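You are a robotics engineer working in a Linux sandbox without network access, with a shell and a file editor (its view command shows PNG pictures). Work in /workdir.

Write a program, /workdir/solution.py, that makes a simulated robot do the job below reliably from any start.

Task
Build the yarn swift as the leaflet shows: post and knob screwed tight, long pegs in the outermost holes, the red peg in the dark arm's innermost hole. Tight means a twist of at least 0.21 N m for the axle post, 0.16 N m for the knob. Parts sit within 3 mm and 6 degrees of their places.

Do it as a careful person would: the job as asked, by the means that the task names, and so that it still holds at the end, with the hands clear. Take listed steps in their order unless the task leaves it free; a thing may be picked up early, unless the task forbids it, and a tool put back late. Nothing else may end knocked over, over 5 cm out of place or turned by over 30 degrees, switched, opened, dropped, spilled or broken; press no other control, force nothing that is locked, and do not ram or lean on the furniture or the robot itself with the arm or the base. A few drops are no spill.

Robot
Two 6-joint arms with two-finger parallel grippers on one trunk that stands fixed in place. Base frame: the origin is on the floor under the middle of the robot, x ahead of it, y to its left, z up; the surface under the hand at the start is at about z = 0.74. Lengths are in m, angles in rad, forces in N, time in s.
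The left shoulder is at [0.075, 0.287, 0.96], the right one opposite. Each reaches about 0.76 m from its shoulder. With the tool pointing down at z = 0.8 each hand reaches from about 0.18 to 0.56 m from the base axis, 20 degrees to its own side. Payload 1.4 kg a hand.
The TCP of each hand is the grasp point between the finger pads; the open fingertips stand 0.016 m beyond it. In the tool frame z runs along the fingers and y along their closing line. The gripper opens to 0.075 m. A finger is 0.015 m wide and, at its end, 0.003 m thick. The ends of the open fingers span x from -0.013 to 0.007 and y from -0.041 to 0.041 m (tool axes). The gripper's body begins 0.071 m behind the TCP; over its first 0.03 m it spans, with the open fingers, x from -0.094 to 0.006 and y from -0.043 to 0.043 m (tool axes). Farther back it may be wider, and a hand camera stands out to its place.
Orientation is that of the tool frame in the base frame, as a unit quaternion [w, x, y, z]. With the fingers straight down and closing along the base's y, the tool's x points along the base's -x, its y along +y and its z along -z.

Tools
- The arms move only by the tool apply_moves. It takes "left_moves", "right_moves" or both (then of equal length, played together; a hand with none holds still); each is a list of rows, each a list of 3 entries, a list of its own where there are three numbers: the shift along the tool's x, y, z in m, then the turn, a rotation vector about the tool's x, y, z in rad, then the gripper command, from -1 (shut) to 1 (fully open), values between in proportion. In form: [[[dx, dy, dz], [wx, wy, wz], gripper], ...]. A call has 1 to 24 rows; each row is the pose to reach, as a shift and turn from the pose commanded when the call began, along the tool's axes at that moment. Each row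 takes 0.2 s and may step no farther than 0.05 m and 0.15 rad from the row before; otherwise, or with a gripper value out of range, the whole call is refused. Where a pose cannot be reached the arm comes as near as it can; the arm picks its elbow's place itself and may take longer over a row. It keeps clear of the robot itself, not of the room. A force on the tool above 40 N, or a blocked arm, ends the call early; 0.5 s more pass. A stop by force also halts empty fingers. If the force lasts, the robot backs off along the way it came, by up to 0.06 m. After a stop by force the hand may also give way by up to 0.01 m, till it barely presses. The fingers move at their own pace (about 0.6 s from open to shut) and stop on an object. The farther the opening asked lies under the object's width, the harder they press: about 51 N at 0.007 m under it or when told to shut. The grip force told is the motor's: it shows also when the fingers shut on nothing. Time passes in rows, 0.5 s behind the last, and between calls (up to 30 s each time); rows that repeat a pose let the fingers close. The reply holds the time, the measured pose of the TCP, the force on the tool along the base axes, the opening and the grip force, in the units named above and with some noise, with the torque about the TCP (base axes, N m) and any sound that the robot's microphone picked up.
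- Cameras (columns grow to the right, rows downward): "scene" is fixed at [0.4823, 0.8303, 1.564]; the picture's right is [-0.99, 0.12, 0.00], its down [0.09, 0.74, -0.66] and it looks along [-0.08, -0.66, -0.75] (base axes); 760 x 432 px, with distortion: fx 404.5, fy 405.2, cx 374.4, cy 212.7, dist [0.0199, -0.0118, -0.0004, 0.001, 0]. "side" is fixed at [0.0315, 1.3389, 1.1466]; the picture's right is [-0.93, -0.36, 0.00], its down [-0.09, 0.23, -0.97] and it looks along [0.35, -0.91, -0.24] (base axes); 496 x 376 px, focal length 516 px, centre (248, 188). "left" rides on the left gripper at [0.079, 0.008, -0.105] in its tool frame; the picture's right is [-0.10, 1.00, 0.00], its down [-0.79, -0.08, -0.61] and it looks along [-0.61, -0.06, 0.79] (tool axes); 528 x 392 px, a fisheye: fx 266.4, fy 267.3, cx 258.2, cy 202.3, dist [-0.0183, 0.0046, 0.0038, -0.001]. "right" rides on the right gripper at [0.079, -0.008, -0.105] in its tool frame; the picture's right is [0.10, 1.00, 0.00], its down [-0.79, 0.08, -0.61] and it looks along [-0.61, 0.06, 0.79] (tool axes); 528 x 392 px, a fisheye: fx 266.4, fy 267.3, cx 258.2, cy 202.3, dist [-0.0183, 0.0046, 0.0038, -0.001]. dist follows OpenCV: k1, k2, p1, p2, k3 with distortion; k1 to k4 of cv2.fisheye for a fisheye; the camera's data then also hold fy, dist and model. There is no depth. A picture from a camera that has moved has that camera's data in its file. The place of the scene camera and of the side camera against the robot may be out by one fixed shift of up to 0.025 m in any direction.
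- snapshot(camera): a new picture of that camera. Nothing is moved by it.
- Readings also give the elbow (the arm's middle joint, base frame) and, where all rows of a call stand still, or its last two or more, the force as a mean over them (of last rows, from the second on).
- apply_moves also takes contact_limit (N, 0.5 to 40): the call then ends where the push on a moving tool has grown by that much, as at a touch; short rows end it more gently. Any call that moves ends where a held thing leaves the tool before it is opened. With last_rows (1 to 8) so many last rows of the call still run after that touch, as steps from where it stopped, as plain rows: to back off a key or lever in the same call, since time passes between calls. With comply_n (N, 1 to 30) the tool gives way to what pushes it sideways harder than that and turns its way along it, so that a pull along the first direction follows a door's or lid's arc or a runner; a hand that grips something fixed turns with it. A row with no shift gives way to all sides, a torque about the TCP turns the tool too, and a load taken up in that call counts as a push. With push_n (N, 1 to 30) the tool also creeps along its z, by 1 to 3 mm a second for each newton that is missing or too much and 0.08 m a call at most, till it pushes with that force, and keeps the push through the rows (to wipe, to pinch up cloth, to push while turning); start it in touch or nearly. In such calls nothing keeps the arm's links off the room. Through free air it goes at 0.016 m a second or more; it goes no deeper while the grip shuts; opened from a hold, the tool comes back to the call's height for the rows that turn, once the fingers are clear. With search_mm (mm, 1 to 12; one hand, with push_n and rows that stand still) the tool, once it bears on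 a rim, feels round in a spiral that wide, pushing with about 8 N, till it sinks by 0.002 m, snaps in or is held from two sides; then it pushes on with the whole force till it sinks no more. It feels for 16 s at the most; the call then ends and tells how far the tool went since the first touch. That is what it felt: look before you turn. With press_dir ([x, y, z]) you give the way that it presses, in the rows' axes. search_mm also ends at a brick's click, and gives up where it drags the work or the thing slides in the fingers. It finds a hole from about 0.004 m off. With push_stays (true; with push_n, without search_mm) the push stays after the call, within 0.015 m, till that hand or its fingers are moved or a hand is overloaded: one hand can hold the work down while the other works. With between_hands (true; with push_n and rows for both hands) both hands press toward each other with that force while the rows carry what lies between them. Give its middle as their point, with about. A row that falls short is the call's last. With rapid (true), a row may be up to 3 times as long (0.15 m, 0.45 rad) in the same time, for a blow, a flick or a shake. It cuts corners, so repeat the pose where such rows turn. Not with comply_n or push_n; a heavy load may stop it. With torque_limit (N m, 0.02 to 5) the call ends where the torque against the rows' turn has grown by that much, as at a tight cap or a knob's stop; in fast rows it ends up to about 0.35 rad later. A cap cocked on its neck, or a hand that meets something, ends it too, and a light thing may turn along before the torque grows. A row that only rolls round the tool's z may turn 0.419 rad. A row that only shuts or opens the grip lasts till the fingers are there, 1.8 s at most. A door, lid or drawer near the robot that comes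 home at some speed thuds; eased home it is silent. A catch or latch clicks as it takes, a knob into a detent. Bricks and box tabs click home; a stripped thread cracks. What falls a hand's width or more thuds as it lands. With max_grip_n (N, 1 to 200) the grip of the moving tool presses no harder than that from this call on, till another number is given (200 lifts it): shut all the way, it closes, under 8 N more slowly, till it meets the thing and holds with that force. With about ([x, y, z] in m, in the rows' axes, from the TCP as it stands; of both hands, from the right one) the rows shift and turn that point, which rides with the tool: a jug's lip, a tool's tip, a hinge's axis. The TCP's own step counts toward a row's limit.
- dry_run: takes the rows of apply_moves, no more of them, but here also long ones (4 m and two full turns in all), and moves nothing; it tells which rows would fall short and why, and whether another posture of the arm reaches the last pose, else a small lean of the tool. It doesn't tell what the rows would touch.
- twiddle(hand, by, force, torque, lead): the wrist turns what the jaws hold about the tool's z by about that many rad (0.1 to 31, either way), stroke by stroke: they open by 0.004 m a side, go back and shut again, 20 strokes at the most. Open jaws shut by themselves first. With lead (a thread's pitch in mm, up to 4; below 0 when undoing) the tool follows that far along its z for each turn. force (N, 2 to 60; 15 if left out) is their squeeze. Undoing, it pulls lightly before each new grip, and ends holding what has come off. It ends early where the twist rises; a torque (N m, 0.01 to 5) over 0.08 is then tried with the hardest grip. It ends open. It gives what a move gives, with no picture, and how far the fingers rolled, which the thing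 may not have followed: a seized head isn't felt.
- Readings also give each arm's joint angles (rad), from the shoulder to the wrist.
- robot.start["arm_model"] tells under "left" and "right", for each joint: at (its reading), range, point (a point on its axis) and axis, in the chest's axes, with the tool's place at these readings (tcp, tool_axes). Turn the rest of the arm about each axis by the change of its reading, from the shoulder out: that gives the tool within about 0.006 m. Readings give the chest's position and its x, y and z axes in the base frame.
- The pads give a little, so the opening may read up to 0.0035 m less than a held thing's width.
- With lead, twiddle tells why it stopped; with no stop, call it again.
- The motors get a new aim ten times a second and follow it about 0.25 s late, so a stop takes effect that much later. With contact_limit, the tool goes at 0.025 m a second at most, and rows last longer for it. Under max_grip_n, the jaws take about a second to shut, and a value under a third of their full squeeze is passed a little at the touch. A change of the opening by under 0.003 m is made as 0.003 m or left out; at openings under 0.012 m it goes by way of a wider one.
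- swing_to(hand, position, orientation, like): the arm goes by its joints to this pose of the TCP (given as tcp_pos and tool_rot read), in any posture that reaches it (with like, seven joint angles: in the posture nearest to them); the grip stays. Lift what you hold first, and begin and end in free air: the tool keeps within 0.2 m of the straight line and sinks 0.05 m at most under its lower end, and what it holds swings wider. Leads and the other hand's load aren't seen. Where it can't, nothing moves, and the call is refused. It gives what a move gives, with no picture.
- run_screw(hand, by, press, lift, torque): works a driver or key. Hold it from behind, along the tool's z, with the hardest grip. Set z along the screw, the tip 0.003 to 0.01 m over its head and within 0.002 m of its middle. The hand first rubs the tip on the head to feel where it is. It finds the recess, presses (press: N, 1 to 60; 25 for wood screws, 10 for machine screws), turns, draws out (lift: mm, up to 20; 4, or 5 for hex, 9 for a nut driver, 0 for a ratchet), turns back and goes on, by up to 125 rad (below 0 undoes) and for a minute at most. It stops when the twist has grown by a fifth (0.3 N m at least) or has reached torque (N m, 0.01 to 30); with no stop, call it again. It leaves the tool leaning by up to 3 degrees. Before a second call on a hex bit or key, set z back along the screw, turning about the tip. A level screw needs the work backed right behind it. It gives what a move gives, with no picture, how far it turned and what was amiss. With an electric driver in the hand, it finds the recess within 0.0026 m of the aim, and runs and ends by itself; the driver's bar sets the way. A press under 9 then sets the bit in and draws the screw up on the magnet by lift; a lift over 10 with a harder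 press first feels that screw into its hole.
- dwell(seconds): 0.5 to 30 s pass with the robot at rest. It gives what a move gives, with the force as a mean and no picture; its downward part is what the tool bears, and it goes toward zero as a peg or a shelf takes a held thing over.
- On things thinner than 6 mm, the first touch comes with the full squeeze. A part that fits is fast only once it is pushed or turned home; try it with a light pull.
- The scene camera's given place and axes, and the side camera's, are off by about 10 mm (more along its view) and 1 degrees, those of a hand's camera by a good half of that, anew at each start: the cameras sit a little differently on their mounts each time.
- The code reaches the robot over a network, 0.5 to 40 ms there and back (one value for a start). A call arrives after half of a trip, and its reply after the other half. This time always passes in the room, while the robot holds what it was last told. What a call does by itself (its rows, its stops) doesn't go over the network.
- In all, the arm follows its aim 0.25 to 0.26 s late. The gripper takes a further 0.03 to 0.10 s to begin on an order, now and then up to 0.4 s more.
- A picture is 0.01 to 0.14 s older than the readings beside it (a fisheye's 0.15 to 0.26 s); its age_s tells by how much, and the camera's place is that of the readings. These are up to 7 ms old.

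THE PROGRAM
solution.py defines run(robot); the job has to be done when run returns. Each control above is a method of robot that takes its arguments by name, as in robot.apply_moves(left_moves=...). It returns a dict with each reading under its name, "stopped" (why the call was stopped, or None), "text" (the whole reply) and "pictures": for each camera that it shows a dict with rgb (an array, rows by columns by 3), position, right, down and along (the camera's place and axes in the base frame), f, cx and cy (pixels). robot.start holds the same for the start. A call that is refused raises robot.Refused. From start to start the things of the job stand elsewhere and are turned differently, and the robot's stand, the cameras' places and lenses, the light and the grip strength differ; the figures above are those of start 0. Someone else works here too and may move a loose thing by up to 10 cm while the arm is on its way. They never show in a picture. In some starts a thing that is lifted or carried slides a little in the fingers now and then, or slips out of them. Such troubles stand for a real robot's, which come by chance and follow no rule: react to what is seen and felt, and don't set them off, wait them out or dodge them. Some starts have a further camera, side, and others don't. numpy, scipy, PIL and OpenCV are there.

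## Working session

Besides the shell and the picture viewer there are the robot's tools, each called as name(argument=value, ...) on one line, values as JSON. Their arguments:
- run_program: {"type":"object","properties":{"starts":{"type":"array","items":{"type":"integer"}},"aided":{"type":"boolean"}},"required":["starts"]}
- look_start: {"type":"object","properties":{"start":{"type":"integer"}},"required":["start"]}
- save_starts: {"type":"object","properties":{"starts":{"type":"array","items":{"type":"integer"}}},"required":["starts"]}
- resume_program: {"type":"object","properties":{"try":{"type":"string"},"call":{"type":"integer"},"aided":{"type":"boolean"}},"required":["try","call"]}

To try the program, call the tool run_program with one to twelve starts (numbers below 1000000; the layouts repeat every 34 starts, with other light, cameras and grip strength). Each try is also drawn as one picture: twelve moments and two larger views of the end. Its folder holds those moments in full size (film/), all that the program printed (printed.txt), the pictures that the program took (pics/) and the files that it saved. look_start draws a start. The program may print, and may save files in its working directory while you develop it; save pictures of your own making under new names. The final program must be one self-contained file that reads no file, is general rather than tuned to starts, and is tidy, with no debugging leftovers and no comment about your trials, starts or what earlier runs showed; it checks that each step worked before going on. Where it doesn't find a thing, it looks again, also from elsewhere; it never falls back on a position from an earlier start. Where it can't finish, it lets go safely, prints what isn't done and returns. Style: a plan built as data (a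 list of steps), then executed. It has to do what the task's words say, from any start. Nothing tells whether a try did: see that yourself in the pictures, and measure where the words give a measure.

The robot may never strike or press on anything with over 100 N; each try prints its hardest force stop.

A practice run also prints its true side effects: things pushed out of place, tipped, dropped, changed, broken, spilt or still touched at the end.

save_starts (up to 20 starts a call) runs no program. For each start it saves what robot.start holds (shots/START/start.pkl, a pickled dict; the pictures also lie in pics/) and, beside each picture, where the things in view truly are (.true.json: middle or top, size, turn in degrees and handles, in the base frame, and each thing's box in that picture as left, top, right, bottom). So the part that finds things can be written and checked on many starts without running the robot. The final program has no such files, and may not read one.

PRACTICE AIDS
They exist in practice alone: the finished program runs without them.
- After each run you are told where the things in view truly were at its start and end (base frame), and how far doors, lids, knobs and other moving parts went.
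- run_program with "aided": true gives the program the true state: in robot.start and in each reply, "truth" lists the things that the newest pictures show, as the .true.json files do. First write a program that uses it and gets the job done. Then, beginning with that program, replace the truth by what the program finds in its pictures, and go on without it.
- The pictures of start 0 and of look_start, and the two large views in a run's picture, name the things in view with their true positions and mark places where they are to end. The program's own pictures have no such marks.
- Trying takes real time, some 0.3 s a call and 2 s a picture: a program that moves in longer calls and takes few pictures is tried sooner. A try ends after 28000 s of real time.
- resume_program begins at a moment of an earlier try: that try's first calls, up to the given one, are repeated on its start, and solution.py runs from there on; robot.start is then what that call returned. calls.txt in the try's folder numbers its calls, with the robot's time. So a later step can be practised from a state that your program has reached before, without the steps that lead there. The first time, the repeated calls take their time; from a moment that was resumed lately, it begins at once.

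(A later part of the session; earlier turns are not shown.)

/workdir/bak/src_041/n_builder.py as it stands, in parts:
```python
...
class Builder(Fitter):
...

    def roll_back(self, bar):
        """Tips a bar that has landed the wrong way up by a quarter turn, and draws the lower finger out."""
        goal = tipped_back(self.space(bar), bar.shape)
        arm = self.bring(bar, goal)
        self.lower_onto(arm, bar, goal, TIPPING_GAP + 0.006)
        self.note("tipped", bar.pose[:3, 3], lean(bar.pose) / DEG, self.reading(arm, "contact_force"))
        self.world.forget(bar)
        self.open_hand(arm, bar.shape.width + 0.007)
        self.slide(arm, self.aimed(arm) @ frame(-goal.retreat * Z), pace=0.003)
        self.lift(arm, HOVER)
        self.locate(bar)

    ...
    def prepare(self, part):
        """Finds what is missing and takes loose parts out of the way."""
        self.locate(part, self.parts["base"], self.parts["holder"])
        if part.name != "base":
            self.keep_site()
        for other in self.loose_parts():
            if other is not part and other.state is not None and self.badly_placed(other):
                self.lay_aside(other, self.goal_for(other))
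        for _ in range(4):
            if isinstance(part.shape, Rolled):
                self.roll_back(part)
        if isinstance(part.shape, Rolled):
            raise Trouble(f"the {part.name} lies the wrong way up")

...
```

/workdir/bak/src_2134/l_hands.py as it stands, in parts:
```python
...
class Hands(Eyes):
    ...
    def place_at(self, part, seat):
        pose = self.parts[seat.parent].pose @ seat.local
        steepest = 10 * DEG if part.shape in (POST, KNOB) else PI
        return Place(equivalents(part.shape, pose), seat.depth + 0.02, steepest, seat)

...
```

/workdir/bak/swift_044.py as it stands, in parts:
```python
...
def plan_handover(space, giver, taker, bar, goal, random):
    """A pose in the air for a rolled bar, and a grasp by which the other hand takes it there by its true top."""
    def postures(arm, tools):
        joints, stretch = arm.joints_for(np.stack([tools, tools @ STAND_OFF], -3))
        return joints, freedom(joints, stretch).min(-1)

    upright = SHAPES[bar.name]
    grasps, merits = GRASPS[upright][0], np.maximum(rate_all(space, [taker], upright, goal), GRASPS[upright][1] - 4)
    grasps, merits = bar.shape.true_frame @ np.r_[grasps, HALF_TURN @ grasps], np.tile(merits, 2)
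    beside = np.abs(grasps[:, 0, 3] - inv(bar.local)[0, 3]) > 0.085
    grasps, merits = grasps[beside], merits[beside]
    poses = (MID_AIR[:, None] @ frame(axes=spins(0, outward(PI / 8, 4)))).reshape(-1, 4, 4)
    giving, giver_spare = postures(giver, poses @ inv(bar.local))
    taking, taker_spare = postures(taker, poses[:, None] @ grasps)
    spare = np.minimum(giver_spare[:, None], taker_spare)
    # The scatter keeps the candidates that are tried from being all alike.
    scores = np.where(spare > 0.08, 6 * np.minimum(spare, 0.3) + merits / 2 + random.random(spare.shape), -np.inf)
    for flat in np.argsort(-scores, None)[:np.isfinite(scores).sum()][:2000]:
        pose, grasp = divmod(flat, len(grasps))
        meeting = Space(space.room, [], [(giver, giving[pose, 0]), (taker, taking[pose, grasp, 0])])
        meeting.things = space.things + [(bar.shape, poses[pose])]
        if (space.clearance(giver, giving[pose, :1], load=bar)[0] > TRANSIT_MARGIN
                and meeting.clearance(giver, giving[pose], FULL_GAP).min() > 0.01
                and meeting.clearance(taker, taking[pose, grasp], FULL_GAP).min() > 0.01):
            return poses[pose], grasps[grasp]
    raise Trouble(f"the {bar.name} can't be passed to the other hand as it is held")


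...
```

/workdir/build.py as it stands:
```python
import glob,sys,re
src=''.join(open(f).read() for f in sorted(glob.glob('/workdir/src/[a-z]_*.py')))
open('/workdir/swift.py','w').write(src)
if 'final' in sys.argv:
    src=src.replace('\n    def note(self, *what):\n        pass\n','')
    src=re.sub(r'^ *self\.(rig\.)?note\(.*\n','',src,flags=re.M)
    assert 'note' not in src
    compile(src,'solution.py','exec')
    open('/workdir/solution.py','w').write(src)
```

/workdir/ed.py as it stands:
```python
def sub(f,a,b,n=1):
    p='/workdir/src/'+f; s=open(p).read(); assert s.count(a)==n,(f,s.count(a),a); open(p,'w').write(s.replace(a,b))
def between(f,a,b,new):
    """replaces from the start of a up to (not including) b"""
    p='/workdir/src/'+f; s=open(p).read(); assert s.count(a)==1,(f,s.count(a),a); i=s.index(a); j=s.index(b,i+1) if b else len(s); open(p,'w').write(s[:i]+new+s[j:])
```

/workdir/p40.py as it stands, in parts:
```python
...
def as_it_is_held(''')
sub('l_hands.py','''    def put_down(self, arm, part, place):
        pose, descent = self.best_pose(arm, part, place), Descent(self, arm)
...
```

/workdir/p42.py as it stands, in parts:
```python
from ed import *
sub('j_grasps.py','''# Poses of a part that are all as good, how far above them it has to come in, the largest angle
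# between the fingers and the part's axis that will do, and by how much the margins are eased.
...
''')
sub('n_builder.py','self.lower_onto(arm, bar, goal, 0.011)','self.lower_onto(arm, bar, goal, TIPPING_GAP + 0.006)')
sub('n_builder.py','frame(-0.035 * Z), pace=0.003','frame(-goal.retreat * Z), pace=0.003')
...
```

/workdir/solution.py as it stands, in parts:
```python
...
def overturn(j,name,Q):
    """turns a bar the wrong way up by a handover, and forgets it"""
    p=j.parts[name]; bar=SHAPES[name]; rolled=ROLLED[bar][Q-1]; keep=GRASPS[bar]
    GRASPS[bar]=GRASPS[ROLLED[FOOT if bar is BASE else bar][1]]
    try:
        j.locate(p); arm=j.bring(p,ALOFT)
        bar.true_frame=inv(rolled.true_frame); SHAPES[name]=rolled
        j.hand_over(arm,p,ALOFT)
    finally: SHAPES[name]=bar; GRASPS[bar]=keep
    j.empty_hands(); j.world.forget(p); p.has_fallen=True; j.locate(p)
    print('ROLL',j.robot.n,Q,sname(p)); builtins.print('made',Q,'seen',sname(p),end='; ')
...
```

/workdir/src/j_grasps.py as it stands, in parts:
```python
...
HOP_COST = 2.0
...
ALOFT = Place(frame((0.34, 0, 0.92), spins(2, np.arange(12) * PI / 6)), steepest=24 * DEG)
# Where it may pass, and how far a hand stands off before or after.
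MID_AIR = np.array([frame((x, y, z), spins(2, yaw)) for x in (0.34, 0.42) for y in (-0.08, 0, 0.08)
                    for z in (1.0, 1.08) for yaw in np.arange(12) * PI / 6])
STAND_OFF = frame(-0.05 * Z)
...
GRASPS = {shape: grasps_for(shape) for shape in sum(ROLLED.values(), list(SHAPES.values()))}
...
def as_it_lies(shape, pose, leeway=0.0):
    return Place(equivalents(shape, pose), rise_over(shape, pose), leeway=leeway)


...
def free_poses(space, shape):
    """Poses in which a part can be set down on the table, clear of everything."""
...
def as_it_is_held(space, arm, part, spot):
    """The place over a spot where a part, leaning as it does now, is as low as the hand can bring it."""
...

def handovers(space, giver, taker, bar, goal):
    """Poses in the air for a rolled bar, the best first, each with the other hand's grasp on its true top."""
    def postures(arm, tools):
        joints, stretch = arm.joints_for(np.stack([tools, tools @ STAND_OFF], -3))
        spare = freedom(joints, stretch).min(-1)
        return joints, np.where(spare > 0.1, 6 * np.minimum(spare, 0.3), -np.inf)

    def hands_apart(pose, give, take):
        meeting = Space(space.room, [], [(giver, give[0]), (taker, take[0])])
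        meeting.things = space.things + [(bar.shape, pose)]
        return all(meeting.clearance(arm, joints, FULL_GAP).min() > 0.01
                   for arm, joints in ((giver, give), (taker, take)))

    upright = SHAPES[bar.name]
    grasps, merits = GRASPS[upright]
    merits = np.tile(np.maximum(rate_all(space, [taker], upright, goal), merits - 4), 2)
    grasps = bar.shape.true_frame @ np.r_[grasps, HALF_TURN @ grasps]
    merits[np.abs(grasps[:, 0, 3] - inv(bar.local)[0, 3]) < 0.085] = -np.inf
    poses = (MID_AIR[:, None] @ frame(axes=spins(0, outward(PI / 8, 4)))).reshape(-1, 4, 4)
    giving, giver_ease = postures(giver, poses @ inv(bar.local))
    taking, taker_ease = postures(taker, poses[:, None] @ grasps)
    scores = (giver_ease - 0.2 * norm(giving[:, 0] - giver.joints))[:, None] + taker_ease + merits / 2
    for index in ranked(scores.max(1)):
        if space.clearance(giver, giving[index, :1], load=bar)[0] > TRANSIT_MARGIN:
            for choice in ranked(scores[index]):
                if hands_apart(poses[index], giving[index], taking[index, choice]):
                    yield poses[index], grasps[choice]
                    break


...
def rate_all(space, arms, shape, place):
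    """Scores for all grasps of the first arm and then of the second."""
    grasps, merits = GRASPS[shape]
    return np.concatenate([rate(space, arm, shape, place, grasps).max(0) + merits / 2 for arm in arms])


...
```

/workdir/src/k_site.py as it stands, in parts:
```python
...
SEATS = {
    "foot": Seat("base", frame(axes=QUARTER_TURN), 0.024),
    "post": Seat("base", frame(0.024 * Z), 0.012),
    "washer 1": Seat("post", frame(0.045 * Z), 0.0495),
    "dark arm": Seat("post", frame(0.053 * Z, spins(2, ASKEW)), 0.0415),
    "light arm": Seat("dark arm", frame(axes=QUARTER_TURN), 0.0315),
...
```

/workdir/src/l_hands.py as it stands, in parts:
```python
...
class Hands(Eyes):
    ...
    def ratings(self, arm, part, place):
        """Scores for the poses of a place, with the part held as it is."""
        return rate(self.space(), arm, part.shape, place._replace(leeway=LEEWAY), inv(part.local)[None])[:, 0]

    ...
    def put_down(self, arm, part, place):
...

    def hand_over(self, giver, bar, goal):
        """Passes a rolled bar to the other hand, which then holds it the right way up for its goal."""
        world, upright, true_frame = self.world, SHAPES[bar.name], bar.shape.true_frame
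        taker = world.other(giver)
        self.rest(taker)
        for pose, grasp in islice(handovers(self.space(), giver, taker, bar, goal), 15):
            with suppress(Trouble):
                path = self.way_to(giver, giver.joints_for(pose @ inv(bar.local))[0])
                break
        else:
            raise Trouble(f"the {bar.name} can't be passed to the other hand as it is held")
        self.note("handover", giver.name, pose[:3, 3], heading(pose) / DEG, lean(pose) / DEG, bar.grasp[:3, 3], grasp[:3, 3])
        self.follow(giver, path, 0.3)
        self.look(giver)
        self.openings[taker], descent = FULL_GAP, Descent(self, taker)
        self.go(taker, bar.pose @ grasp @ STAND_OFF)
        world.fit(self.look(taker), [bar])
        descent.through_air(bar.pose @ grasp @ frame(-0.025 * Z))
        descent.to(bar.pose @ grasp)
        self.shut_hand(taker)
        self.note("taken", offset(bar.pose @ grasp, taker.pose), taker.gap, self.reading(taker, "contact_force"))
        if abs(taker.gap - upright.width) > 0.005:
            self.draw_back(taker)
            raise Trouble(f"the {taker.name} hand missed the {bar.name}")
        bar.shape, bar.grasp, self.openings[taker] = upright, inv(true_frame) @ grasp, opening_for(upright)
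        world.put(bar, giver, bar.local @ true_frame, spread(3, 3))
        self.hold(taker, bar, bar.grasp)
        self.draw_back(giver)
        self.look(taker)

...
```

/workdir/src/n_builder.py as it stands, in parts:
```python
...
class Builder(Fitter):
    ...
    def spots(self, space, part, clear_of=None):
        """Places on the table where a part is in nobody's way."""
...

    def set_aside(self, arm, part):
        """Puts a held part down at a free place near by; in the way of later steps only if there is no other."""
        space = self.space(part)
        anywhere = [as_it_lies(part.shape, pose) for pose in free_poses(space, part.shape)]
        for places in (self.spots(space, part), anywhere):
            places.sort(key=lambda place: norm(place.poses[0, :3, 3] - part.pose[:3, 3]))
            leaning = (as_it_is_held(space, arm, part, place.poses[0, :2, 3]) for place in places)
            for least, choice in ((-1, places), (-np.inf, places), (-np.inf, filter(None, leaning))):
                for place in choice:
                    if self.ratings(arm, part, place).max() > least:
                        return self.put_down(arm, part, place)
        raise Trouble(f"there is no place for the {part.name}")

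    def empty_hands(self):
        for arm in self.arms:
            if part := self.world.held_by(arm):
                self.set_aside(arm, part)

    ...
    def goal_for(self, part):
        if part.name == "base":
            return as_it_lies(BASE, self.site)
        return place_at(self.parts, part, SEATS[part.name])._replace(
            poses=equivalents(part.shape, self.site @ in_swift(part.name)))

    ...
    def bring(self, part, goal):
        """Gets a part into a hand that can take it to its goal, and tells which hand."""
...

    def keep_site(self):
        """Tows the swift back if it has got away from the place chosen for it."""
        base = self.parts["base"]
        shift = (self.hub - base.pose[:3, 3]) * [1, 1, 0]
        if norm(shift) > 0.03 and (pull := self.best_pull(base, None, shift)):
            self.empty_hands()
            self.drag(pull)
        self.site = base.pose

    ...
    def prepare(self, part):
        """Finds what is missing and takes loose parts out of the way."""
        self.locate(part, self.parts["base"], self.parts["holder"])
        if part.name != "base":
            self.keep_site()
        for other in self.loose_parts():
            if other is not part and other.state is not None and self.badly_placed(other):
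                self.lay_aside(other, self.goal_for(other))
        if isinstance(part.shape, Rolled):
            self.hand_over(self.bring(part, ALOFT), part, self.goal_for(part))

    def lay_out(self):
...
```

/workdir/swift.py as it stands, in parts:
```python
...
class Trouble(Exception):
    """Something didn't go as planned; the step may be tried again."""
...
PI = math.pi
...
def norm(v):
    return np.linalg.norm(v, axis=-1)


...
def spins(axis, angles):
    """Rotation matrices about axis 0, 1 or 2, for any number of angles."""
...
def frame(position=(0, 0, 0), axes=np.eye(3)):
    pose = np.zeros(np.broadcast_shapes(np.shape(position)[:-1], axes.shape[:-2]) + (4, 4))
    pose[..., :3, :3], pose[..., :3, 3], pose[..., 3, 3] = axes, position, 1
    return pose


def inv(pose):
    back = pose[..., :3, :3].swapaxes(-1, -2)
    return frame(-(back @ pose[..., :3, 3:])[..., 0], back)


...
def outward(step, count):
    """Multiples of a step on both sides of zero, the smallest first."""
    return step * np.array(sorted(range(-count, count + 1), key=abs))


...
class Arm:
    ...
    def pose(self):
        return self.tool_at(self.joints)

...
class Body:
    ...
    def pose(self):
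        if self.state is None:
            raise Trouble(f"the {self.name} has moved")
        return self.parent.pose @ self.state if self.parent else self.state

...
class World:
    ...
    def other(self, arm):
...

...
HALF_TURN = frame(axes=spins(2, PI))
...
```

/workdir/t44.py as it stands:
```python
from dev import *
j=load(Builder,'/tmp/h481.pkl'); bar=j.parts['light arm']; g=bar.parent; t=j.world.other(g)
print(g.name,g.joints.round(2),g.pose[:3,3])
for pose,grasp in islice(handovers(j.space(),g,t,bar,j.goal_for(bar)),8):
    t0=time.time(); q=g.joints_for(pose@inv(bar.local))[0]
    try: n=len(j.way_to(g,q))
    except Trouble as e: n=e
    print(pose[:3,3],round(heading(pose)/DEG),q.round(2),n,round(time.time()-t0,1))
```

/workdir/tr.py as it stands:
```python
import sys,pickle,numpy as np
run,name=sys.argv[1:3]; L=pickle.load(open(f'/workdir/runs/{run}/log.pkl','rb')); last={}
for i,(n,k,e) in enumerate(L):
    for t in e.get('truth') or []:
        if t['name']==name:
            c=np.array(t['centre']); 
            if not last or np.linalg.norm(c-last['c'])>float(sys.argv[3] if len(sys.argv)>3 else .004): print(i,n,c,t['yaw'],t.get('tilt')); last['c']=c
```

```bash
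cd /workdir && export OMP_NUM_THREADS=1 && python3 - <<'EOF'
from ed import *
sub('j_grasps.py','''for x in (0.34, 0.42) for y in (-0.08, 0, 0.08)
                    for z in (1.0, 1.08) for yaw in np.arange(12) * PI / 6])''','''for x in (0.34, 0.42, 0.5) for y in (-0.08, 0, 0.08)
                    for z in (1.0, 1.08) for yaw in np.arange(24) * PI / 12])''')
sub('n_builder.py','''        if isinstance(part.shape, Rolled):
''','''        if isinstance(part.shape, Rolled):
            self.empty_hands()
''')
EOF
python3 build.py; sed -i 's/,8):/,15):/' t44.py; time python3 t44.py
```

```text
right [ 0.56  0.41  2.22  0.62  1.79 -1.02] [ 0.314 -0.235  0.793]
[0.5  0.08 1.08] -165 [ 0.51  0.21  2.18 -0.88  0.5  -1.57] 76 5.1
[0.5  0.08 1.08] 150 [ 1.    0.26  2.1  -0.84  1.78 -1.58] 95 4.4
[0.5  0.08 1.  ] -165 [ 0.51  0.43  2.29 -1.21  0.5  -1.57] no free way for the right arm 11.9
[0.42 0.   1.08] -30 [ 0.18  0.4   1.92 -0.79  0.45  1.56] no free way for the right arm 14.4
[0.42 0.   1.  ] -30 [ 0.18  0.58  2.02 -1.07  0.46  1.56] no free way for the right arm 13.6
[0.5  0.   1.08] -30 [ 0.15  0.67  1.48 -0.63  0.43  1.56] no free way for the right arm 13.2
[0.5  0.08 1.  ] -15 [ 0.31  1.13  0.96 -0.57  0.33  1.56] no free way for the right arm 14.6
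[0.5 0.  1. ] -30 [ 0.15  0.81  1.59 -0.87  0.43  1.56] no free way for the right arm 13.5
[ 0.5  -0.08  1.08] -30 [-0.01  0.65  1.51 -0.63  0.27  1.55] no free way for the right arm 14.4
[ 0.5  -0.08  1.  ] -30 [-0.01  0.79  1.62 -0.88  0.27  1.55] no free way for the right arm 14.1
[ 0.42 -0.08  1.08] -30 [-0.01  0.37  1.95 -0.79  0.26  1.55] no free way for the right arm 12.2
[ 0.42 -0.08  1.  ] -30 [-0.01  0.56  2.05 -1.08  0.26  1.55] no free way for the right arm 12.8
[0.42 0.08 1.08] -15 [ 0.36  0.69  1.45 -0.62  0.38  1.56] no free way for the right arm 12.9
[0.5  0.08 1.08] -15 [ 0.31  1.05  0.78 -0.32  0.33  1.56] no free way for the right arm 15.2
[ 0.5  -0.08  1.08] -45 [-0.03  0.44  1.86 -0.76  0.51  1.55] no free way for the right arm 12.7
real	3m10.639s
user	3m3.663s
sys	0m2.250s
```

```bash
cd /workdir && export OMP_NUM_THREADS=1 && python3 - <<'EOF'
from ed import *
sub('j_grasps.py','''    merits[np.abs(grasps[:, 0, 3] - inv(bar.local)[0, 3]) < 0.085] = -np.inf
    poses = (MID_AIR[:, None] @ frame(axes=spins(0, outward(PI / 8, 4)))).reshape(-1, 4, 4)
    giving, giver_ease = postures(giver, poses @ inv(bar.local))
    taking, taker_ease = postures(taker, poses[:, None] @ grasps)
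    scores = (giver_ease - 0.2 * norm(giving[:, 0] - giver.joints))[:, None] + taker_ease + merits / 2
''','''    beside = np.abs(grasps[:, 0, 3] - inv(bar.local)[0, 3]) > 0.085
    grasps, merits = grasps[beside], merits[beside]
    poses = (MID_AIR[:, None] @ frame(axes=spins(0, outward(PI / 8, 4)))).reshape(-1, 4, 4)
    poses = poses[np.isfinite(postures(giver, poses @ inv(bar.local))[1])]
    giving, giver_ease = postures(giver, poses @ inv(bar.local))
    taking, taker_ease = postures(taker, poses[:, None] @ grasps)
    scores = (giver_ease - 0.2 * norm(giving[:, 0] - giver.joints))[:, None] + taker_ease + merits / 2
''')
sub('l_hands.py','bar, goal), 15):','bar, goal), 10):')
EOF
python3 build.py; sed -i 's/,15):/,2):/' t44.py; echo "import resource; print(resource.getrusage(0).ru_maxrss//1024,'MB')" >> t44.py; time python3 t44.py; for a in "7 dark_arm 1" "8 light_arm 2" "4 foot 2" "4 foot 1"; do set -- $a; timeout 130 python3 mc3.py $1 "${2/_/ }" $3 1 0 7 13 21 24 28 | cut -c1-200; done
```

```text
right [ 0.56  0.41  2.22  0.62  1.79 -1.02] [ 0.314 -0.235  0.793]
[0.5  0.08 1.08] -165 [ 0.51  0.21  2.18 -0.88  0.5  -1.57] 76 4.9
[0.5  0.08 1.08] 150 [ 1.    0.26  2.1  -0.84  1.78 -1.58] 95 4.4
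224 MB
dark arm 1 6 of 6
light arm 2 6 of 6
foot 2 6 of 6
foot 1 6 of 6
real	0m10.077s
user	0m9.426s
sys	0m0.207s
```

```bash
cd /workdir && export OMP_NUM_THREADS=1 && (timeout 575 python3 fake.py > fake.txt 2>&1; grep -c " ok$" fake.txt; grep -v " ok$" fake.txt | cut -c1-250; grep LIMIT fake.txt | cut -c1-250)
```

```text
28
```

run_program(starts=[21,28,7,24], aided=true)

```text
start 21: the program ran to its end; ended at 1348 s after 596 calls; force stops 0; side effects: none; picture: runs/045_start21/film.png
truly, at the start (base frame, m): swift base middle [0.532, 0.117, 0.758], turned 113.0 degrees; cross foot middle [0.704, -0.005, 0.752], turned 96.0 degrees; glide washer middle [0.315, -0.226, 0.744], turned 171.0 degrees; glide washer middle [0.511, -0.122, 0.744], turned 145.0 degrees; dark arm middle [0.502, 0.307, 0.75], turned 2.0 degrees; light arm middle [0.556, 0.451, 0.75], turned -175.0 degrees; long peg middle [0.443, -0.25, 0.803], turned -92.0 degrees; long peg middle [0.498, -0.251, 0.803], turned -92.0 degrees; long peg middle [0.553, -0.253, 0.803], turned -92.0 degrees; long peg middle [0.608, -0.254, 0.803], turned -92.0 degrees; short peg middle [0.388, -0.248, 0.779], turned -92.0 degrees; axle post middle [0.368, -0.093, 0.755], turned -19.0 degrees; knob middle [0.534, -0.358, 0.75], turned -115.0 degrees; peg holder middle [0.498, -0.251, 0.751], turned -92.0 degrees
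truly, at the end (base frame, m): swift base middle [0.379, 0.131, 0.758], turned -134.0 degrees; cross foot middle [0.379, 0.131, 0.752], turned 136.0 degrees; glide washer middle [0.511, -0.122, 0.744], turned 145.0 degrees; dark arm middle [0.379, 0.131, 0.827], turned -114.0 degrees; light arm middle [0.379, 0.131, 0.827], turned -24.0 degrees; long peg middle [0.443, -0.25, 0.803], turned -92.0 degrees; long peg middle [0.498, -0.251, 0.803], turned -92.0 degrees; long peg middle [0.553, -0.253, 0.803], turned -92.0 degrees; long peg middle [0.608, -0.254, 0.803], turned -92.0 degrees; short peg middle [0.388, -0.248, 0.779], turned -92.0 degrees; axle post middle [0.379, 0.131, 0.811], turned 87.0 degrees; knob middle [0.534, -0.358, 0.75], turned -115.0 degrees; peg holder middle [0.498, -0.251, 0.751], turned -92.0 degrees
made 2 seen foot/2; put the first washer on: the washer 1 doesn't go in
made 2 seen dark arm/2; made 2 seen light arm/2;

start 28: the program ran to its end; ended at 1193 s after 503 calls; force stops 0; side effects: none; picture: runs/045_start28/film.png
truly, at the start (base frame, m): swift base middle [0.435, 0.292, 0.758], turned 49.0 degrees; cross foot middle [0.432, 0.039, 0.752], turned 13.0 degrees; glide washer middle [0.5, -0.057, 0.744], turned 85.0 degrees; glide washer middle [0.678, 0.071, 0.744], turned -79.0 degrees; dark arm middle [0.429, 0.493, 0.75], turned 0.0 degrees; light arm middle [0.548, 0.656, 0.75], turned -15.0 degrees; long peg middle [0.414, -0.161, 0.803], turned -96.0 degrees; long peg middle [0.469, -0.167, 0.803], turned -96.0 degrees; long peg middle [0.524, -0.173, 0.803], turned -96.0 degrees; long peg middle [0.578, -0.179, 0.803], turned -96.0 degrees; short peg middle [0.36, -0.155, 0.779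], turned -96.0 degrees; axle post middle [0.483, -0.266, 0.755], turned 4.0 degrees; knob middle [0.675, -0.005, 0.75], turned 11.0 degrees; peg holder middle [0.469, -0.167, 0.751], turned -96.0 degrees
truly, at the end (base frame, m): swift base middle [0.4, 0.156, 0.758], turned 15.0 degrees; cross foot middle [0.401, 0.156, 0.752], turned -75.0 degrees; glide washer middle [0.401, 0.155, 0.813], turned 55.0 degrees; glide washer middle [0.678, 0.071, 0.744], turned -79.0 degrees; dark arm middle [0.401, 0.156, 0.827], turned -144.0 degrees; light arm middle [0.401, 0.156, 0.827], turned 126.0 degrees; long peg middle [0.414, -0.161, 0.803], turned -96.0 degrees; long peg middle [0.469, -0.167, 0.803], turned -96.0 degrees; long peg middle [0.524, -0.173, 0.803], turned -96.0 degrees; long peg middle [0.578, -0.179, 0.803], turned -96.0 degrees; short peg middle [0.36, -0.155, 0.779], turned -96.0 degrees; axle post middle [0.4, 0.156, 0.811], turned -97.0 degrees; knob middle [0.398, -0.042, 0.75], turned -66.0 degrees; peg holder middle [0.469, -0.167, 0.751], turned -96.0 degrees
made 2 seen foot/2; made 2 seen dark arm/2; made 2 seen light arm/2;

start 7: the program ran to its end; ended at 1115 s after 429 calls; force stops 0; side effects: sw light is still touched; picture: runs/045_start7/film.png
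truly, at the start (base frame, m): swift base middle [0.505, 0.073, 0.758], turned 92.0 degrees; cross foot middle [0.451, -0.149, 0.752], turned 1.0 degrees; glide washer middle [0.645, -0.235, 0.744], turned -16.0 degrees; glide washer middle [0.453, -0.348, 0.744], turned -4.0 degrees; dark arm middle [0.518, 0.288, 0.75], turned -4.0 degrees; light arm middle [0.596, 0.432, 0.75], turned -8.0 degrees; long peg middle [0.386, -0.269, 0.803], turned -88.0 degrees; long peg middle [0.441, -0.267, 0.803], turned -88.0 degrees; long peg middle [0.496, -0.266, 0.803], turned -88.0 degrees; long peg middle [0.551, -0.264, 0.803], turned -88.0 degrees; short peg middle [0.331, -0.27, 0.779], turned -88.0 degrees; axle post middle [0.398, -0.004, 0.755], turned 37.0 degrees; knob middle [0.581, 0.03, 0.75], turned 50.0 degrees; peg holder middle [0.441, -0.267, 0.751], turned -88.0 degrees
truly, at the end (base frame, m): swift base middle [0.386, 0.124, 0.758], turned -133.0 degrees; cross foot middle [0.386, 0.124, 0.752], turned 138.0 degrees; glide washer middle [0.645, -0.235, 0.744], turned -16.0 degrees; glide washer middle [0.386, 0.124, 0.813], turned -171.0 degrees; dark arm middle [0.386, 0.124, 0.827], turned 67.0 degrees; light arm middle [0.559, -0.058, 1.05], turned -55.0 degrees; long peg middle [0.386, -0.269, 0.803], turned -88.0 degrees; long peg middle [0.441, -0.267, 0.803], turned -88.0 degrees; long peg middle [0.496, -0.266, 0.803], turned -88.0 degrees; long peg middle [0.551, -0.264, 0.803], turned -88.0 degrees; short peg middle [0.331, -0.27, 0.779], turned -88.0 degrees; axle post middle [0.386, 0.124, 0.811], turned -64.0 degrees; knob middle [0.313, 0.519, 0.75], turned -161.0 degrees; peg holder middle [0.441, -0.267, 0.751], turned -88.0 degrees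; leaflet middle [0.851, 0.141, 0.873], turned -87.0 degrees
made 1 seen foot/1; made 1 seen dark arm/1; test trouble the right arm was stopped on its way; test trouble the right arm was stopped on its way; cross the light arm over it: there is no place for the light arm
cross the light arm over it: there is no place for the light arm
cross the light arm over it: there is no place for the light arm
cross the light arm over it: there is no place for the light arm
cross the light arm over it: there is no place for the light arm
cross the light arm over it: there is no place for the light arm
cross the light arm over it: there is no place for the light arm
cross the light arm over it: there is no place for the light arm
GAVE UP cross the light arm over it
take the hands clear: there is no place for the light arm
take the hands clear: there is no place for the light arm
take the hands clear: there is no place for the light arm
take the hands clear: there is no place for the light arm
take the hands clear: there is no place for the light arm
take the hands clear: there is no place for the light arm
take the hands clear: there is no place for the light arm
take the hands clear: there is no place for the light arm

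start 24: the program ran to its end; ended at 1254 s after 520 calls; force stops 0; side effects: none; picture: runs/045_start24/film.png
truly, at the start (base frame, m): swift base middle [0.428, 0.174, 0.758], turned -180.0 degrees; cross foot middle [0.295, 0.031, 0.752], turned -1.0 degrees; glide washer middle [0.379, -0.254, 0.744], turned -148.0 degrees; glide washer middle [0.448, 0.265, 0.744], turned 139.0 degrees; dark arm middle [0.348, 0.462, 0.75], turned 4.0 degrees; light arm middle [0.444, 0.614, 0.75], turned -21.0 degrees; long peg middle [0.262, -0.156, 0.803], turned -88.0 degrees; long peg middle [0.317, -0.155, 0.803], turned -88.0 degrees; long peg middle [0.372, -0.153, 0.803], turned -88.0 degrees; long peg middle [0.427, -0.151, 0.803], turned -88.0 degrees; short peg middle [0.207, -0.158, 0.779], turned -88.0 degrees; axle post middle [0.273, -0.055, 0.755], turned 137.0 degrees; knob middle [0.228, 0.127, 0.75], turned -78.0 degrees; peg holder middle [0.317, -0.155, 0.751], turned -88.0 degrees
truly, at the end (base frame, m): swift base middle [0.399, 0.105, 0.758], turned -161.0 degrees; cross foot middle [0.4, 0.104, 0.752], turned 109.0 degrees; glide washer middle [0.379, -0.254, 0.744], turned -148.0 degrees; glide washer middle [0.4, 0.104, 0.813], turned 157.0 degrees; dark arm middle [0.399, 0.104, 0.827], turned -141.0 degrees; light arm middle [0.399, 0.104, 0.827], turned -51.0 degrees; long peg middle [0.262, -0.156, 0.803], turned -88.0 degrees; long peg middle [0.317, -0.155, 0.803], turned -88.0 degrees; long peg middle [0.372, -0.153, 0.803], turned -88.0 degrees; long peg middle [0.427, -0.151, 0.803], turned -88.0 degrees; short peg middle [0.207, -0.158, 0.779], turned -88.0 degrees; axle post middle [0.399, 0.105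, 0.811], turned -81.0 degrees; knob middle [0.28, 0.604, 0.75], turned 132.0 degrees; peg holder middle [0.317, -0.155, 0.751], turned -88.0 degrees
made 1 seen foot/1; screw the axle post tight: the post has moved
made 1 seen dark arm/1; made 2 seen light arm/2;
```

```bash
cd /workdir; grep -E "STOP|hop|handover|taken|ROLL|Trouble|ASTRAY|->|in (hand_over|draw_back|put_down|pick|rest|reach_for|set_aside)" runs/045_start7/notes.txt | cut -c1-260 | tail -24; python3 tr.py 045_start7 'light arm' | tail -22; wc -l fake.txt
```

```text
[295] hop dark arm left [-0.088  0.     0.02 ] 2.88 [0.34 0.   0.92]
[306] handover left [ 0.34 -0.08  1.  ] -150.0 67.5 [-0.088  0.     0.02 ] [0.089 0.004 0.01 ]
[316] taken [ 0.2 -0.3 -2.6 -0.1  0.5 -0. ] 0.02 [-0.3  1.   0.3]
ROLL 336 1 dark arm/1
[336] hop dark arm right [ 0.089 -0.     0.02 ] 2.88 [0.34 0.   0.92]
[345] handover right [0.42 0.   1.  ] 180.0 22.5 [ 0.089 -0.     0.02 ] [-0.032 -0.009  0.016]
[352] taken [ 0.9 -1.4 -1.   0.2  0.3  0.2] 0.032 [0.8 1.6 0.6]
[363] ASTRAY dark arm [[ 0.76 78.25]] [0.   0.48] [0.389 0.126 0.867]
[363]    -> [0.389 0.126 0.867]
[376] hop light arm left [-0.088  0.     0.02 ] 2.88 [0.34 0.   0.92]
[385] handover left [ 0.5  -0.08  1.08] 0.0 90.0 [-0.088  0.     0.02 ] [0.088 0.    0.001]
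[395] taken [-0.5  0.2 -0.5  0.  -0.1 -0.2] 0.032 [-1.8 -0.8  0.8]
[403] STOP None ['right hand out of reach, approached as far as the arm can: row 5 (row 5: joint 4 at its end (1 is at the shoulder); short by 0.004 m and 0.017 rad)', "right joints allow a turn about the tool's z of: [1.92, -0.175]"]
  File "/workdir/swift.py", line 2665, in set_aside
  File "/workdir/swift.py", line 2191, in put_down
    raise Trouble(f"the {arm.name} arm was stopped on its way")
swift.Trouble: the right arm was stopped on its way
[411] STOP None ['right hand out of reach, approached as far as the arm can: row 6 (row 6: joint 4 at its end (1 is at the shoulder); short by 0.004 m and 0.0 rad)', "right joints allow a turn about the tool's z of: [1.92, -0.175]"]
[412] STOP None ['right hand out of reach, approached as far as the arm can: row 17 (row 17: joint 4 at its end (1 is at the shoulder); short by 0.006 m and 0.017 rad)', "right joints allow a turn about the tool's z of: [2.269, -0.175]"]
    hop = self.take_up(part, goal)
  File "/workdir/swift.py", line 2665, in set_aside
  File "/workdir/swift.py", line 2189, in put_down
    raise Trouble(f"the {arm.name} arm was stopped on its way")
swift.Trouble: the right arm was stopped on its way
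0 start [0.596 0.432 0.75 ] -8.0 0
384 apply_moves [0.586 0.429 0.77 ] -9.0 2
386 apply_moves [0.686 0.368 0.943] 14.0 32
387 apply_moves [0.676 0.178 1.083] 30.0 65
388 apply_moves [ 0.529 -0.047  1.112] 5.0 86
389 apply_moves [ 0.5   -0.069  1.064] 1.0 88
400 apply_moves [ 0.55  -0.009  0.824] -60.0 91
403 apply_moves [ 0.553 -0.007  0.812] -60.0 89
405 apply_moves [ 0.55  -0.008  0.872] -60.0 89
407 apply_moves [ 0.566 -0.017  0.864] -61.0 87
408 apply_moves [ 0.551 -0.011  0.839] -60.0 89
410 apply_moves [ 0.553 -0.006  0.81 ] -60.0 89
411 apply_moves [ 0.553 -0.004  0.803] -60.0 89
412 apply_moves [ 0.559 -0.056  1.049] -55.0 65
28 fake.txt
```

View /workdir/runs/045_start7/film.png

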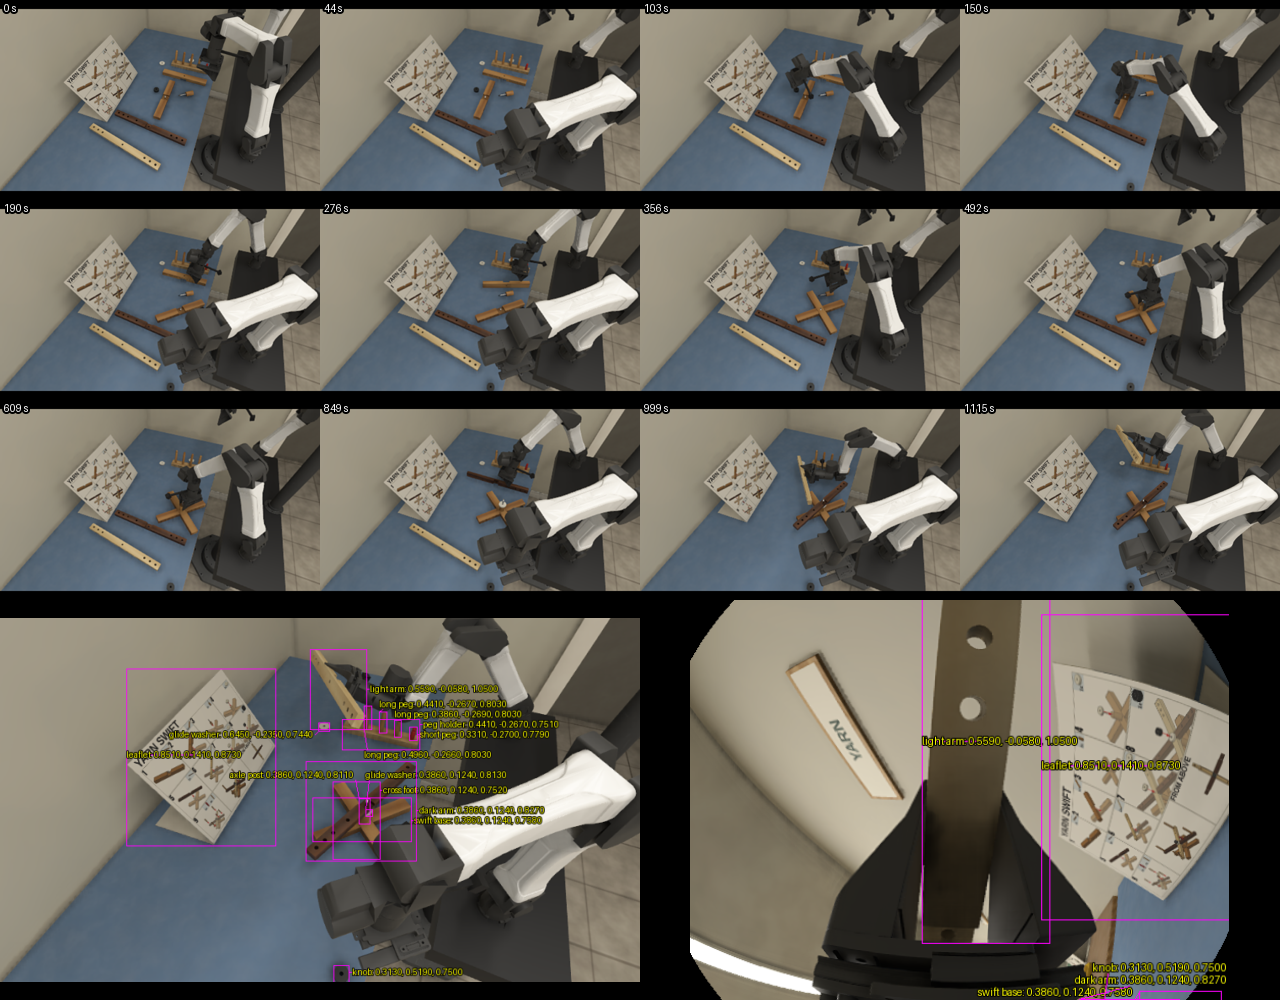

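```bash
cd /workdir && export OMP_NUM_THREADS=1 && python3 - <<'EOF'
from ed import *
sub('j_grasps.py','def handovers(space, giver, taker, bar, goal):','def handovers(space, giver, taker, bar, places):')
sub('j_grasps.py','''each with the other hand's grasp on its true top."""
    def postures''','''each with the other hand's grasp on its true top.

    That grasp has to suit one of the places, the first if it can.
    """
    def postures''')
sub('j_grasps.py','''    grasps, merits = GRASPS[upright]
    merits = np.tile(np.maximum(rate_all(space, [taker], upright, goal), merits - 4), 2)
    grasps = bar.shape.true_frame @ np.r_[grasps, HALF_TURN @ grasps]
''','''    merits = np.tile(np.max([rate_all(space, [taker], upright, place) - HOP_COST * (place is not places[0])
                             for place in places], 0), 2)
    grasps = bar.shape.true_frame @ np.r_[GRASPS[upright][0], HALF_TURN @ GRASPS[upright][0]]
''')
sub('l_hands.py','def hand_over(self, giver, bar, goal):','def hand_over(self, giver, bar, places):')
sub('l_hands.py','holds it the right way up for its goal."""','holds it the right way up for one of the places."""')
sub('l_hands.py','taker, bar, goal), 10)','taker, bar, places), 10)')
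sub('n_builder.py','''            self.hand_over(self.bring(part, ALOFT), part, self.goal_for(part))
''','''            self.roll_back(part)
''')
sub('n_builder.py','''            self.empty_hands()
            self.roll_back(part)
''','''            self.roll_back(part)
''')
sub('n_builder.py','''    def keep_site(self):''','''    def roll_back(self, bar):
        """Gets a bar that has landed the wrong way up into a hand the right way up."""
        self.empty_hands()
        giver = self.bring(bar, ALOFT)
        goal = place_at(self.parts, bar, SEATS[bar.name]) if bar.name in SEATS else self.goal_for(bar)
        self.hand_over(giver, bar, [goal] + self.spots(self.space(), bar))

    def keep_site(self):''')
between('n_builder.py','    def set_aside(','    def empty_hands','''    def set_aside(self, arm, part):
        """Puts a held part down at a free place near by; in the way of later steps only if there is no other."""
        def nearest_first(places):
            return sorted(places, key=lambda place: norm(place.poses[0, :3, 3] - part.pose[:3, 3]))

        space = self.space(part)
        places = nearest_first(self.spots(space, part))
        anywhere = nearest_first(as_it_lies(part.shape, pose) for pose in free_poses(space, part.shape))
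        leaning = filter(None, (as_it_is_held(space, arm, part, place.poses[0, :2, 3]) for place in places))
        for least, choice in ((-1, places), (-np.inf, places), (-np.inf, anywhere), (-np.inf, leaning)):
            for place in choice:
                if self.ratings(arm, part, place).max() > least:
                    return self.put_down(arm, part, place)
        raise Trouble(f"there is no place for the {part.name}")

''')
EOF
python3 build.py; grep -n "STEEPEST.get" src/*.py; grep -n "^SEATS" -A12 src/k_site.py; (for a in "7 dark_arm 1" "8 light_arm 2"; do set -- $a; V=1 timeout 280 python3 mc3.py $1 "${2/_/ }" $3 1 0 7 13 21 24 28 | sed -E "s/\('tip', '(left|right)'[^)]*\)/\1/" | cut -c1-140; done)
```

```text
src/m_fitting.py:21:    return Place(equivalents(part.shape, pose), seat.depth + 0.02, STEEPEST.get(part.shape, PI))
10:SEATS = {
11-    "foot": Seat("base", frame(axes=QUARTER_TURN), 0.024),
12-    "post": Seat("base", frame(0.024 * Z), 0.012),
13-    "washer 1": Seat("post", frame(0.045 * Z), 0.0495),
14-    "dark arm": Seat("post", frame(0.053 * Z, spins(2, ASKEW)), 0.0415),
15-    "light arm": Seat("dark arm", frame(axes=QUARTER_TURN), 0.0315),
16-    "washer 2": Seat("post", frame(0.073 * Z), 0.0215),
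17-    "knob": Seat("post", frame(0.082 * Z), 0.0125),
18-}
19-OUTER_SEATS = [Seat(arm, frame((x, 0, 0.003)), 0.017)
20-               for arm in ("dark arm", "light arm") for x in (OUTER_HOLE, -OUTER_HOLE)]
21-INNER_SEATS = [Seat("dark arm", frame((x, 0, 0.003)), 0.017) for x in (INNER_HOLE, -INNER_HOLE)]
22-PEG_SEATS = OUTER_SEATS + INNER_SEATS + [Seat("holder", slot, 0.017) for slot in IN_HOLDER.values()]
0 [0.46 0.32] 172 ok 4s ['hop', left, 'hop']
7 [0.56 0.27] -173 ok 2s ['hop', left, 'hop']
13 [0.48 0.32] 178 ok 3s ['hop', left, 'hop']
21 [0.46 0.33] 7 ok 2s ['hop', left, 'hop']
28 [0.49 0.39] -51 ok 3s ['hop', left, 'hop']
24 [0.44 0.37] 176 ok 6s ['hop', left, 'hop']
dark arm 1 6 of 6
0 [0.45 0.4 ] -176 ok 3s ['hop', left, 'hop']
7 [0.53 0.31] -18 ok 8s ['hop', 'hop', left, 'hop']
13 [0.41 0.36] -170 ok 3s ['hop', left, 'hop']
21 [0.48 0.36] 18 ok 12s ['hop', left, 'hop']
24 [0.46 0.52] -160 ok 4s ['hop', left, 'hop']
28 [0.47 0.39] 172 ok 4s ['hop', left, 'hop', 'hop']
light arm 2 6 of 6
```

```bash
cd /workdir && export OMP_NUM_THREADS=1 && python3 - <<'EOF'
from ed import *
sub('j_grasps.py','+ taker_ease + merits / 2','+ taker_ease + merits')
EOF
python3 build.py; sed -i 's/j.hand_over(arm,p,ALOFT)/j.hand_over(arm,p,j.spots(j.space(),p))/' solution.py; cp solution.py bak/overturn_wrapper.py; (for a in "8 light_arm 2" "4 foot 2" "3 base 1"; do set -- $a; V=1 timeout 190 python3 mc3.py $1 "${2/_/ }" $3 1 2 7 10 17 25 31 | sed -E "s/\('tip', '(left|right)'[^)]*\)/\1/" | cut -c1-140; done)
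```

```text
2 [0.52 0.42] 63 ok 4s ['hop', left, 'hop', 'hop']
7 [0.53 0.31] -18 ok 7s ['hop', 'hop', left, 'hop']
10 [0.46 0.41] 8 ok 4s ['hop', left, 'hop', 'hop']
25 [0.48 0.53] 11 ok 2s ['hop', left, 'hop']
31 [0.65 0.61] 35 ok 10s ['hop', 'hop', left, 'hop']
17 [0.44 0.36] -46 the light arm can't be passed to the other hand as it is held 113s ['hop']
light arm 2 5 of 6
2 [ 0.49 -0.08] -130 ok 3s ['hop', right]
7 [ 0.49 -0.16] -168 ok 3s ['hop', right]
10 [0.55 0.09] -96 ok 3s ['hop', left, 'hop']
25 [0.33 0.12] 105 ok 3s ['hop', right]
17 [0.59 0.21] 86 ok 4s ['drag', 'hop', left]
31 [0.33 0.37] 28 ok 3s ['hop', left]
foot 2 6 of 6
7 [0.47 0.08] 82 ok 6s ['hop', 'hop', left]
2 [0.44 0.15] -127 ok 7s ['hop', 'hop', left]
10 [0.36 0.15] 134 ok 3s ['hop', left]
17 [0.33 0.29] 16 ok 6s ['hop', 'hop', left]
25 [0.5  0.25] -61 ok 3s ['hop', left, 'hop']
31 [0.5  0.21] -86 ok 7s ['hop', 'hop', left, 'hop']
base 1 6 of 6
```

run_program(starts=[7,2,17], aided=true)

```text
start 7: the program ran to its end; ended at 1358 s after 584 calls; force stops 0; side effects: none; picture: runs/046_start7/film.png
truly, at the start (base frame, m): swift base middle [0.505, 0.073, 0.758], turned 92.0 degrees; cross foot middle [0.451, -0.149, 0.752], turned 1.0 degrees; glide washer middle [0.645, -0.235, 0.744], turned -16.0 degrees; glide washer middle [0.453, -0.348, 0.744], turned -4.0 degrees; dark arm middle [0.518, 0.288, 0.75], turned -4.0 degrees; light arm middle [0.596, 0.432, 0.75], turned -8.0 degrees; long peg middle [0.386, -0.269, 0.803], turned -88.0 degrees; long peg middle [0.441, -0.267, 0.803], turned -88.0 degrees; long peg middle [0.496, -0.266, 0.803], turned -88.0 degrees; long peg middle [0.551, -0.264, 0.803], turned -88.0 degrees; short peg middle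 [0.331, -0.27, 0.779], turned -88.0 degrees; axle post middle [0.398, -0.004, 0.755], turned 37.0 degrees; knob middle [0.581, 0.03, 0.75], turned 50.0 degrees; peg holder middle [0.441, -0.267, 0.751], turned -88.0 degrees
truly, at the end (base frame, m): swift base middle [0.386, 0.125, 0.758], turned -133.0 degrees; cross foot middle [0.387, 0.125, 0.752], turned -43.0 degrees; glide washer middle [0.386, 0.126, 0.813], turned -67.0 degrees; glide washer middle [0.453, -0.348, 0.744], turned -4.0 degrees; dark arm middle [0.387, 0.125, 0.827], turned 67.0 degrees; light arm middle [0.387, 0.125, 0.827], turned 157.0 degrees; long peg middle [0.386, -0.269, 0.803], turned -88.0 degrees; long peg middle [0.441, -0.267, 0.803], turned -88.0 degrees; long peg middle [0.496, -0.266, 0.803], turned -88.0 degrees; long peg middle [0.551, -0.264, 0.803], turned -88.0 degrees; short peg middle [0.331, -0.27, 0.779], turned -88.0 degrees; axle post middle [0.386, 0.125, 0.811], turned -46.0 degrees; knob middle [0.315, 0.518, 0.75], turned -160.0 degrees; peg holder middle [0.441, -0.267, 0.751], turned -88.0 degrees
made 2 seen foot/2; screw the axle post tight: the left arm was stopped on its way
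made 1 seen dark arm/1; test trouble the right arm was stopped on its way; test trouble the left arm was stopped on its way;

start 2: the program ran to its end; ended at 1244 s after 519 calls; force stops 0; side effects: none; picture: runs/046_start2/film.png
truly, at the start (base frame, m): swift base middle [0.468, 0.167, 0.758], turned 12.0 degrees; cross foot middle [0.528, -0.098, 0.752], turned 9.0 degrees; glide washer middle [0.574, 0.035, 0.744], turned -46.0 degrees; glide washer middle [0.326, -0.102, 0.744], turned -20.0 degrees; dark arm middle [0.457, 0.311, 0.75], turned -8.0 degrees; light arm middle [0.567, 0.491, 0.75], turned -158.0 degrees; long peg middle [0.386, -0.271, 0.803], turned -104.0 degrees; long peg middle [0.439, -0.284, 0.803], turned -104.0 degrees; long peg middle [0.493, -0.297, 0.803], turned -104.0 degrees; long peg middle [0.546, -0.31, 0.803], turned -104.0 degrees; short peg middle [0.333, -0.258, 0.779], turned -104.0 degrees; axle post middle [0.305, -0.326, 0.755], turned -53.0 degrees; knob middle [0.375, 0.007, 0.75], turned 175.0 degrees; peg holder middle [0.439, -0.284, 0.751], turned -104.0 degrees
truly, at the end (base frame, m): swift base middle [0.402, 0.133, 0.758], turned 16.0 degrees; cross foot middle [0.402, 0.133, 0.752], turned 106.0 degrees; glide washer middle [0.402, 0.133, 0.813], turned -18.0 degrees; glide washer middle [0.326, -0.102, 0.744], turned -20.0 degrees; dark arm middle [0.402, 0.133, 0.827], turned 36.0 degrees; light arm middle [0.402, 0.133, 0.827], turned -54.0 degrees; long peg middle [0.386, -0.271, 0.803], turned -104.0 degrees; long peg middle [0.439, -0.284, 0.803], turned -104.0 degrees; long peg middle [0.493, -0.297, 0.803], turned -104.0 degrees; long peg middle [0.546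, -0.31, 0.803], turned -104.0 degrees; short peg middle [0.333, -0.258, 0.779], turned -104.0 degrees; axle post middle [0.402, 0.133, 0.811], turned 82.0 degrees; knob middle [0.375, 0.007, 0.75], turned 175.0 degrees; peg holder middle [0.439, -0.284, 0.751], turned -104.0 degrees
made 2 seen foot/2; made 2 seen dark arm/2; made 1 seen light arm/1;

start 17: the program ran to its end; ended at 1143 s after 489 calls; force stops 0; side effects: none; picture: runs/046_start17/film.png
truly, at the start (base frame, m): swift base middle [0.337, 0.378, 0.758], turned 17.0 degrees; cross foot middle [0.58, 0.24, 0.752], turned 108.0 degrees; glide washer middle [0.25, 0.035, 0.744], turned 16.0 degrees; glide washer middle [0.371, 0.254, 0.744], turned -11.0 degrees; dark arm middle [0.494, 0.518, 0.75], turned 2.0 degrees; light arm middle [0.465, 0.604, 0.75], turned -3.0 degrees; long peg middle [0.288, -0.136, 0.803], turned -79.0 degrees; long peg middle [0.342, -0.126, 0.803], turned -79.0 degrees; long peg middle [0.396, -0.115, 0.803], turned -79.0 degrees; long peg middle [0.45, -0.104, 0.803], turned -79.0 degrees; short peg middle [0.234, -0.147, 0.779], turned -79.0 degrees; axle post middle [0.504, 0.025, 0.755], turned 107.0 degrees; knob middle [0.609, -0.075, 0.75], turned 16.0 degrees; peg holder middle [0.342, -0.126, 0.751], turned -79.0 degrees; leaflet middle [0.764, 0.25, 0.873], turned -90.0 degrees
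truly, at the end (base frame, m): swift base middle [0.411, 0.176, 0.758], turned 77.0 degrees; cross foot middle [0.411, 0.176, 0.752], turned -12.0 degrees; glide washer middle [0.25, 0.035, 0.744], turned 16.0 degrees; glide washer middle [0.411, 0.176, 0.813], turned 65.0 degrees; dark arm middle [0.41, 0.176, 0.827], turned -82.0 degrees; light arm middle [0.41, 0.176, 0.827], turned -172.0 degrees; long peg middle [0.288, -0.136, 0.803], turned -79.0 degrees; long peg middle [0.342, -0.126, 0.803], turned -79.0 degrees; long peg middle [0.396, -0.115, 0.803], turned -79.0 degrees; long peg middle [0.45, -0.104, 0.803], turned -79.0 degrees; short peg middle [0.234, -0.147, 0.779], turned -79.0 degrees; axle post middle [0.411, 0.176, 0.811], turned 94.0 degrees; knob middle [0.609, -0.075, 0.75], turned 16.0 degrees; peg holder middle [0.342, -0.126, 0.751], turned -79.0 degrees
made 2 seen foot/2; made 2 seen dark arm/2; made 2 seen light arm/2;
```

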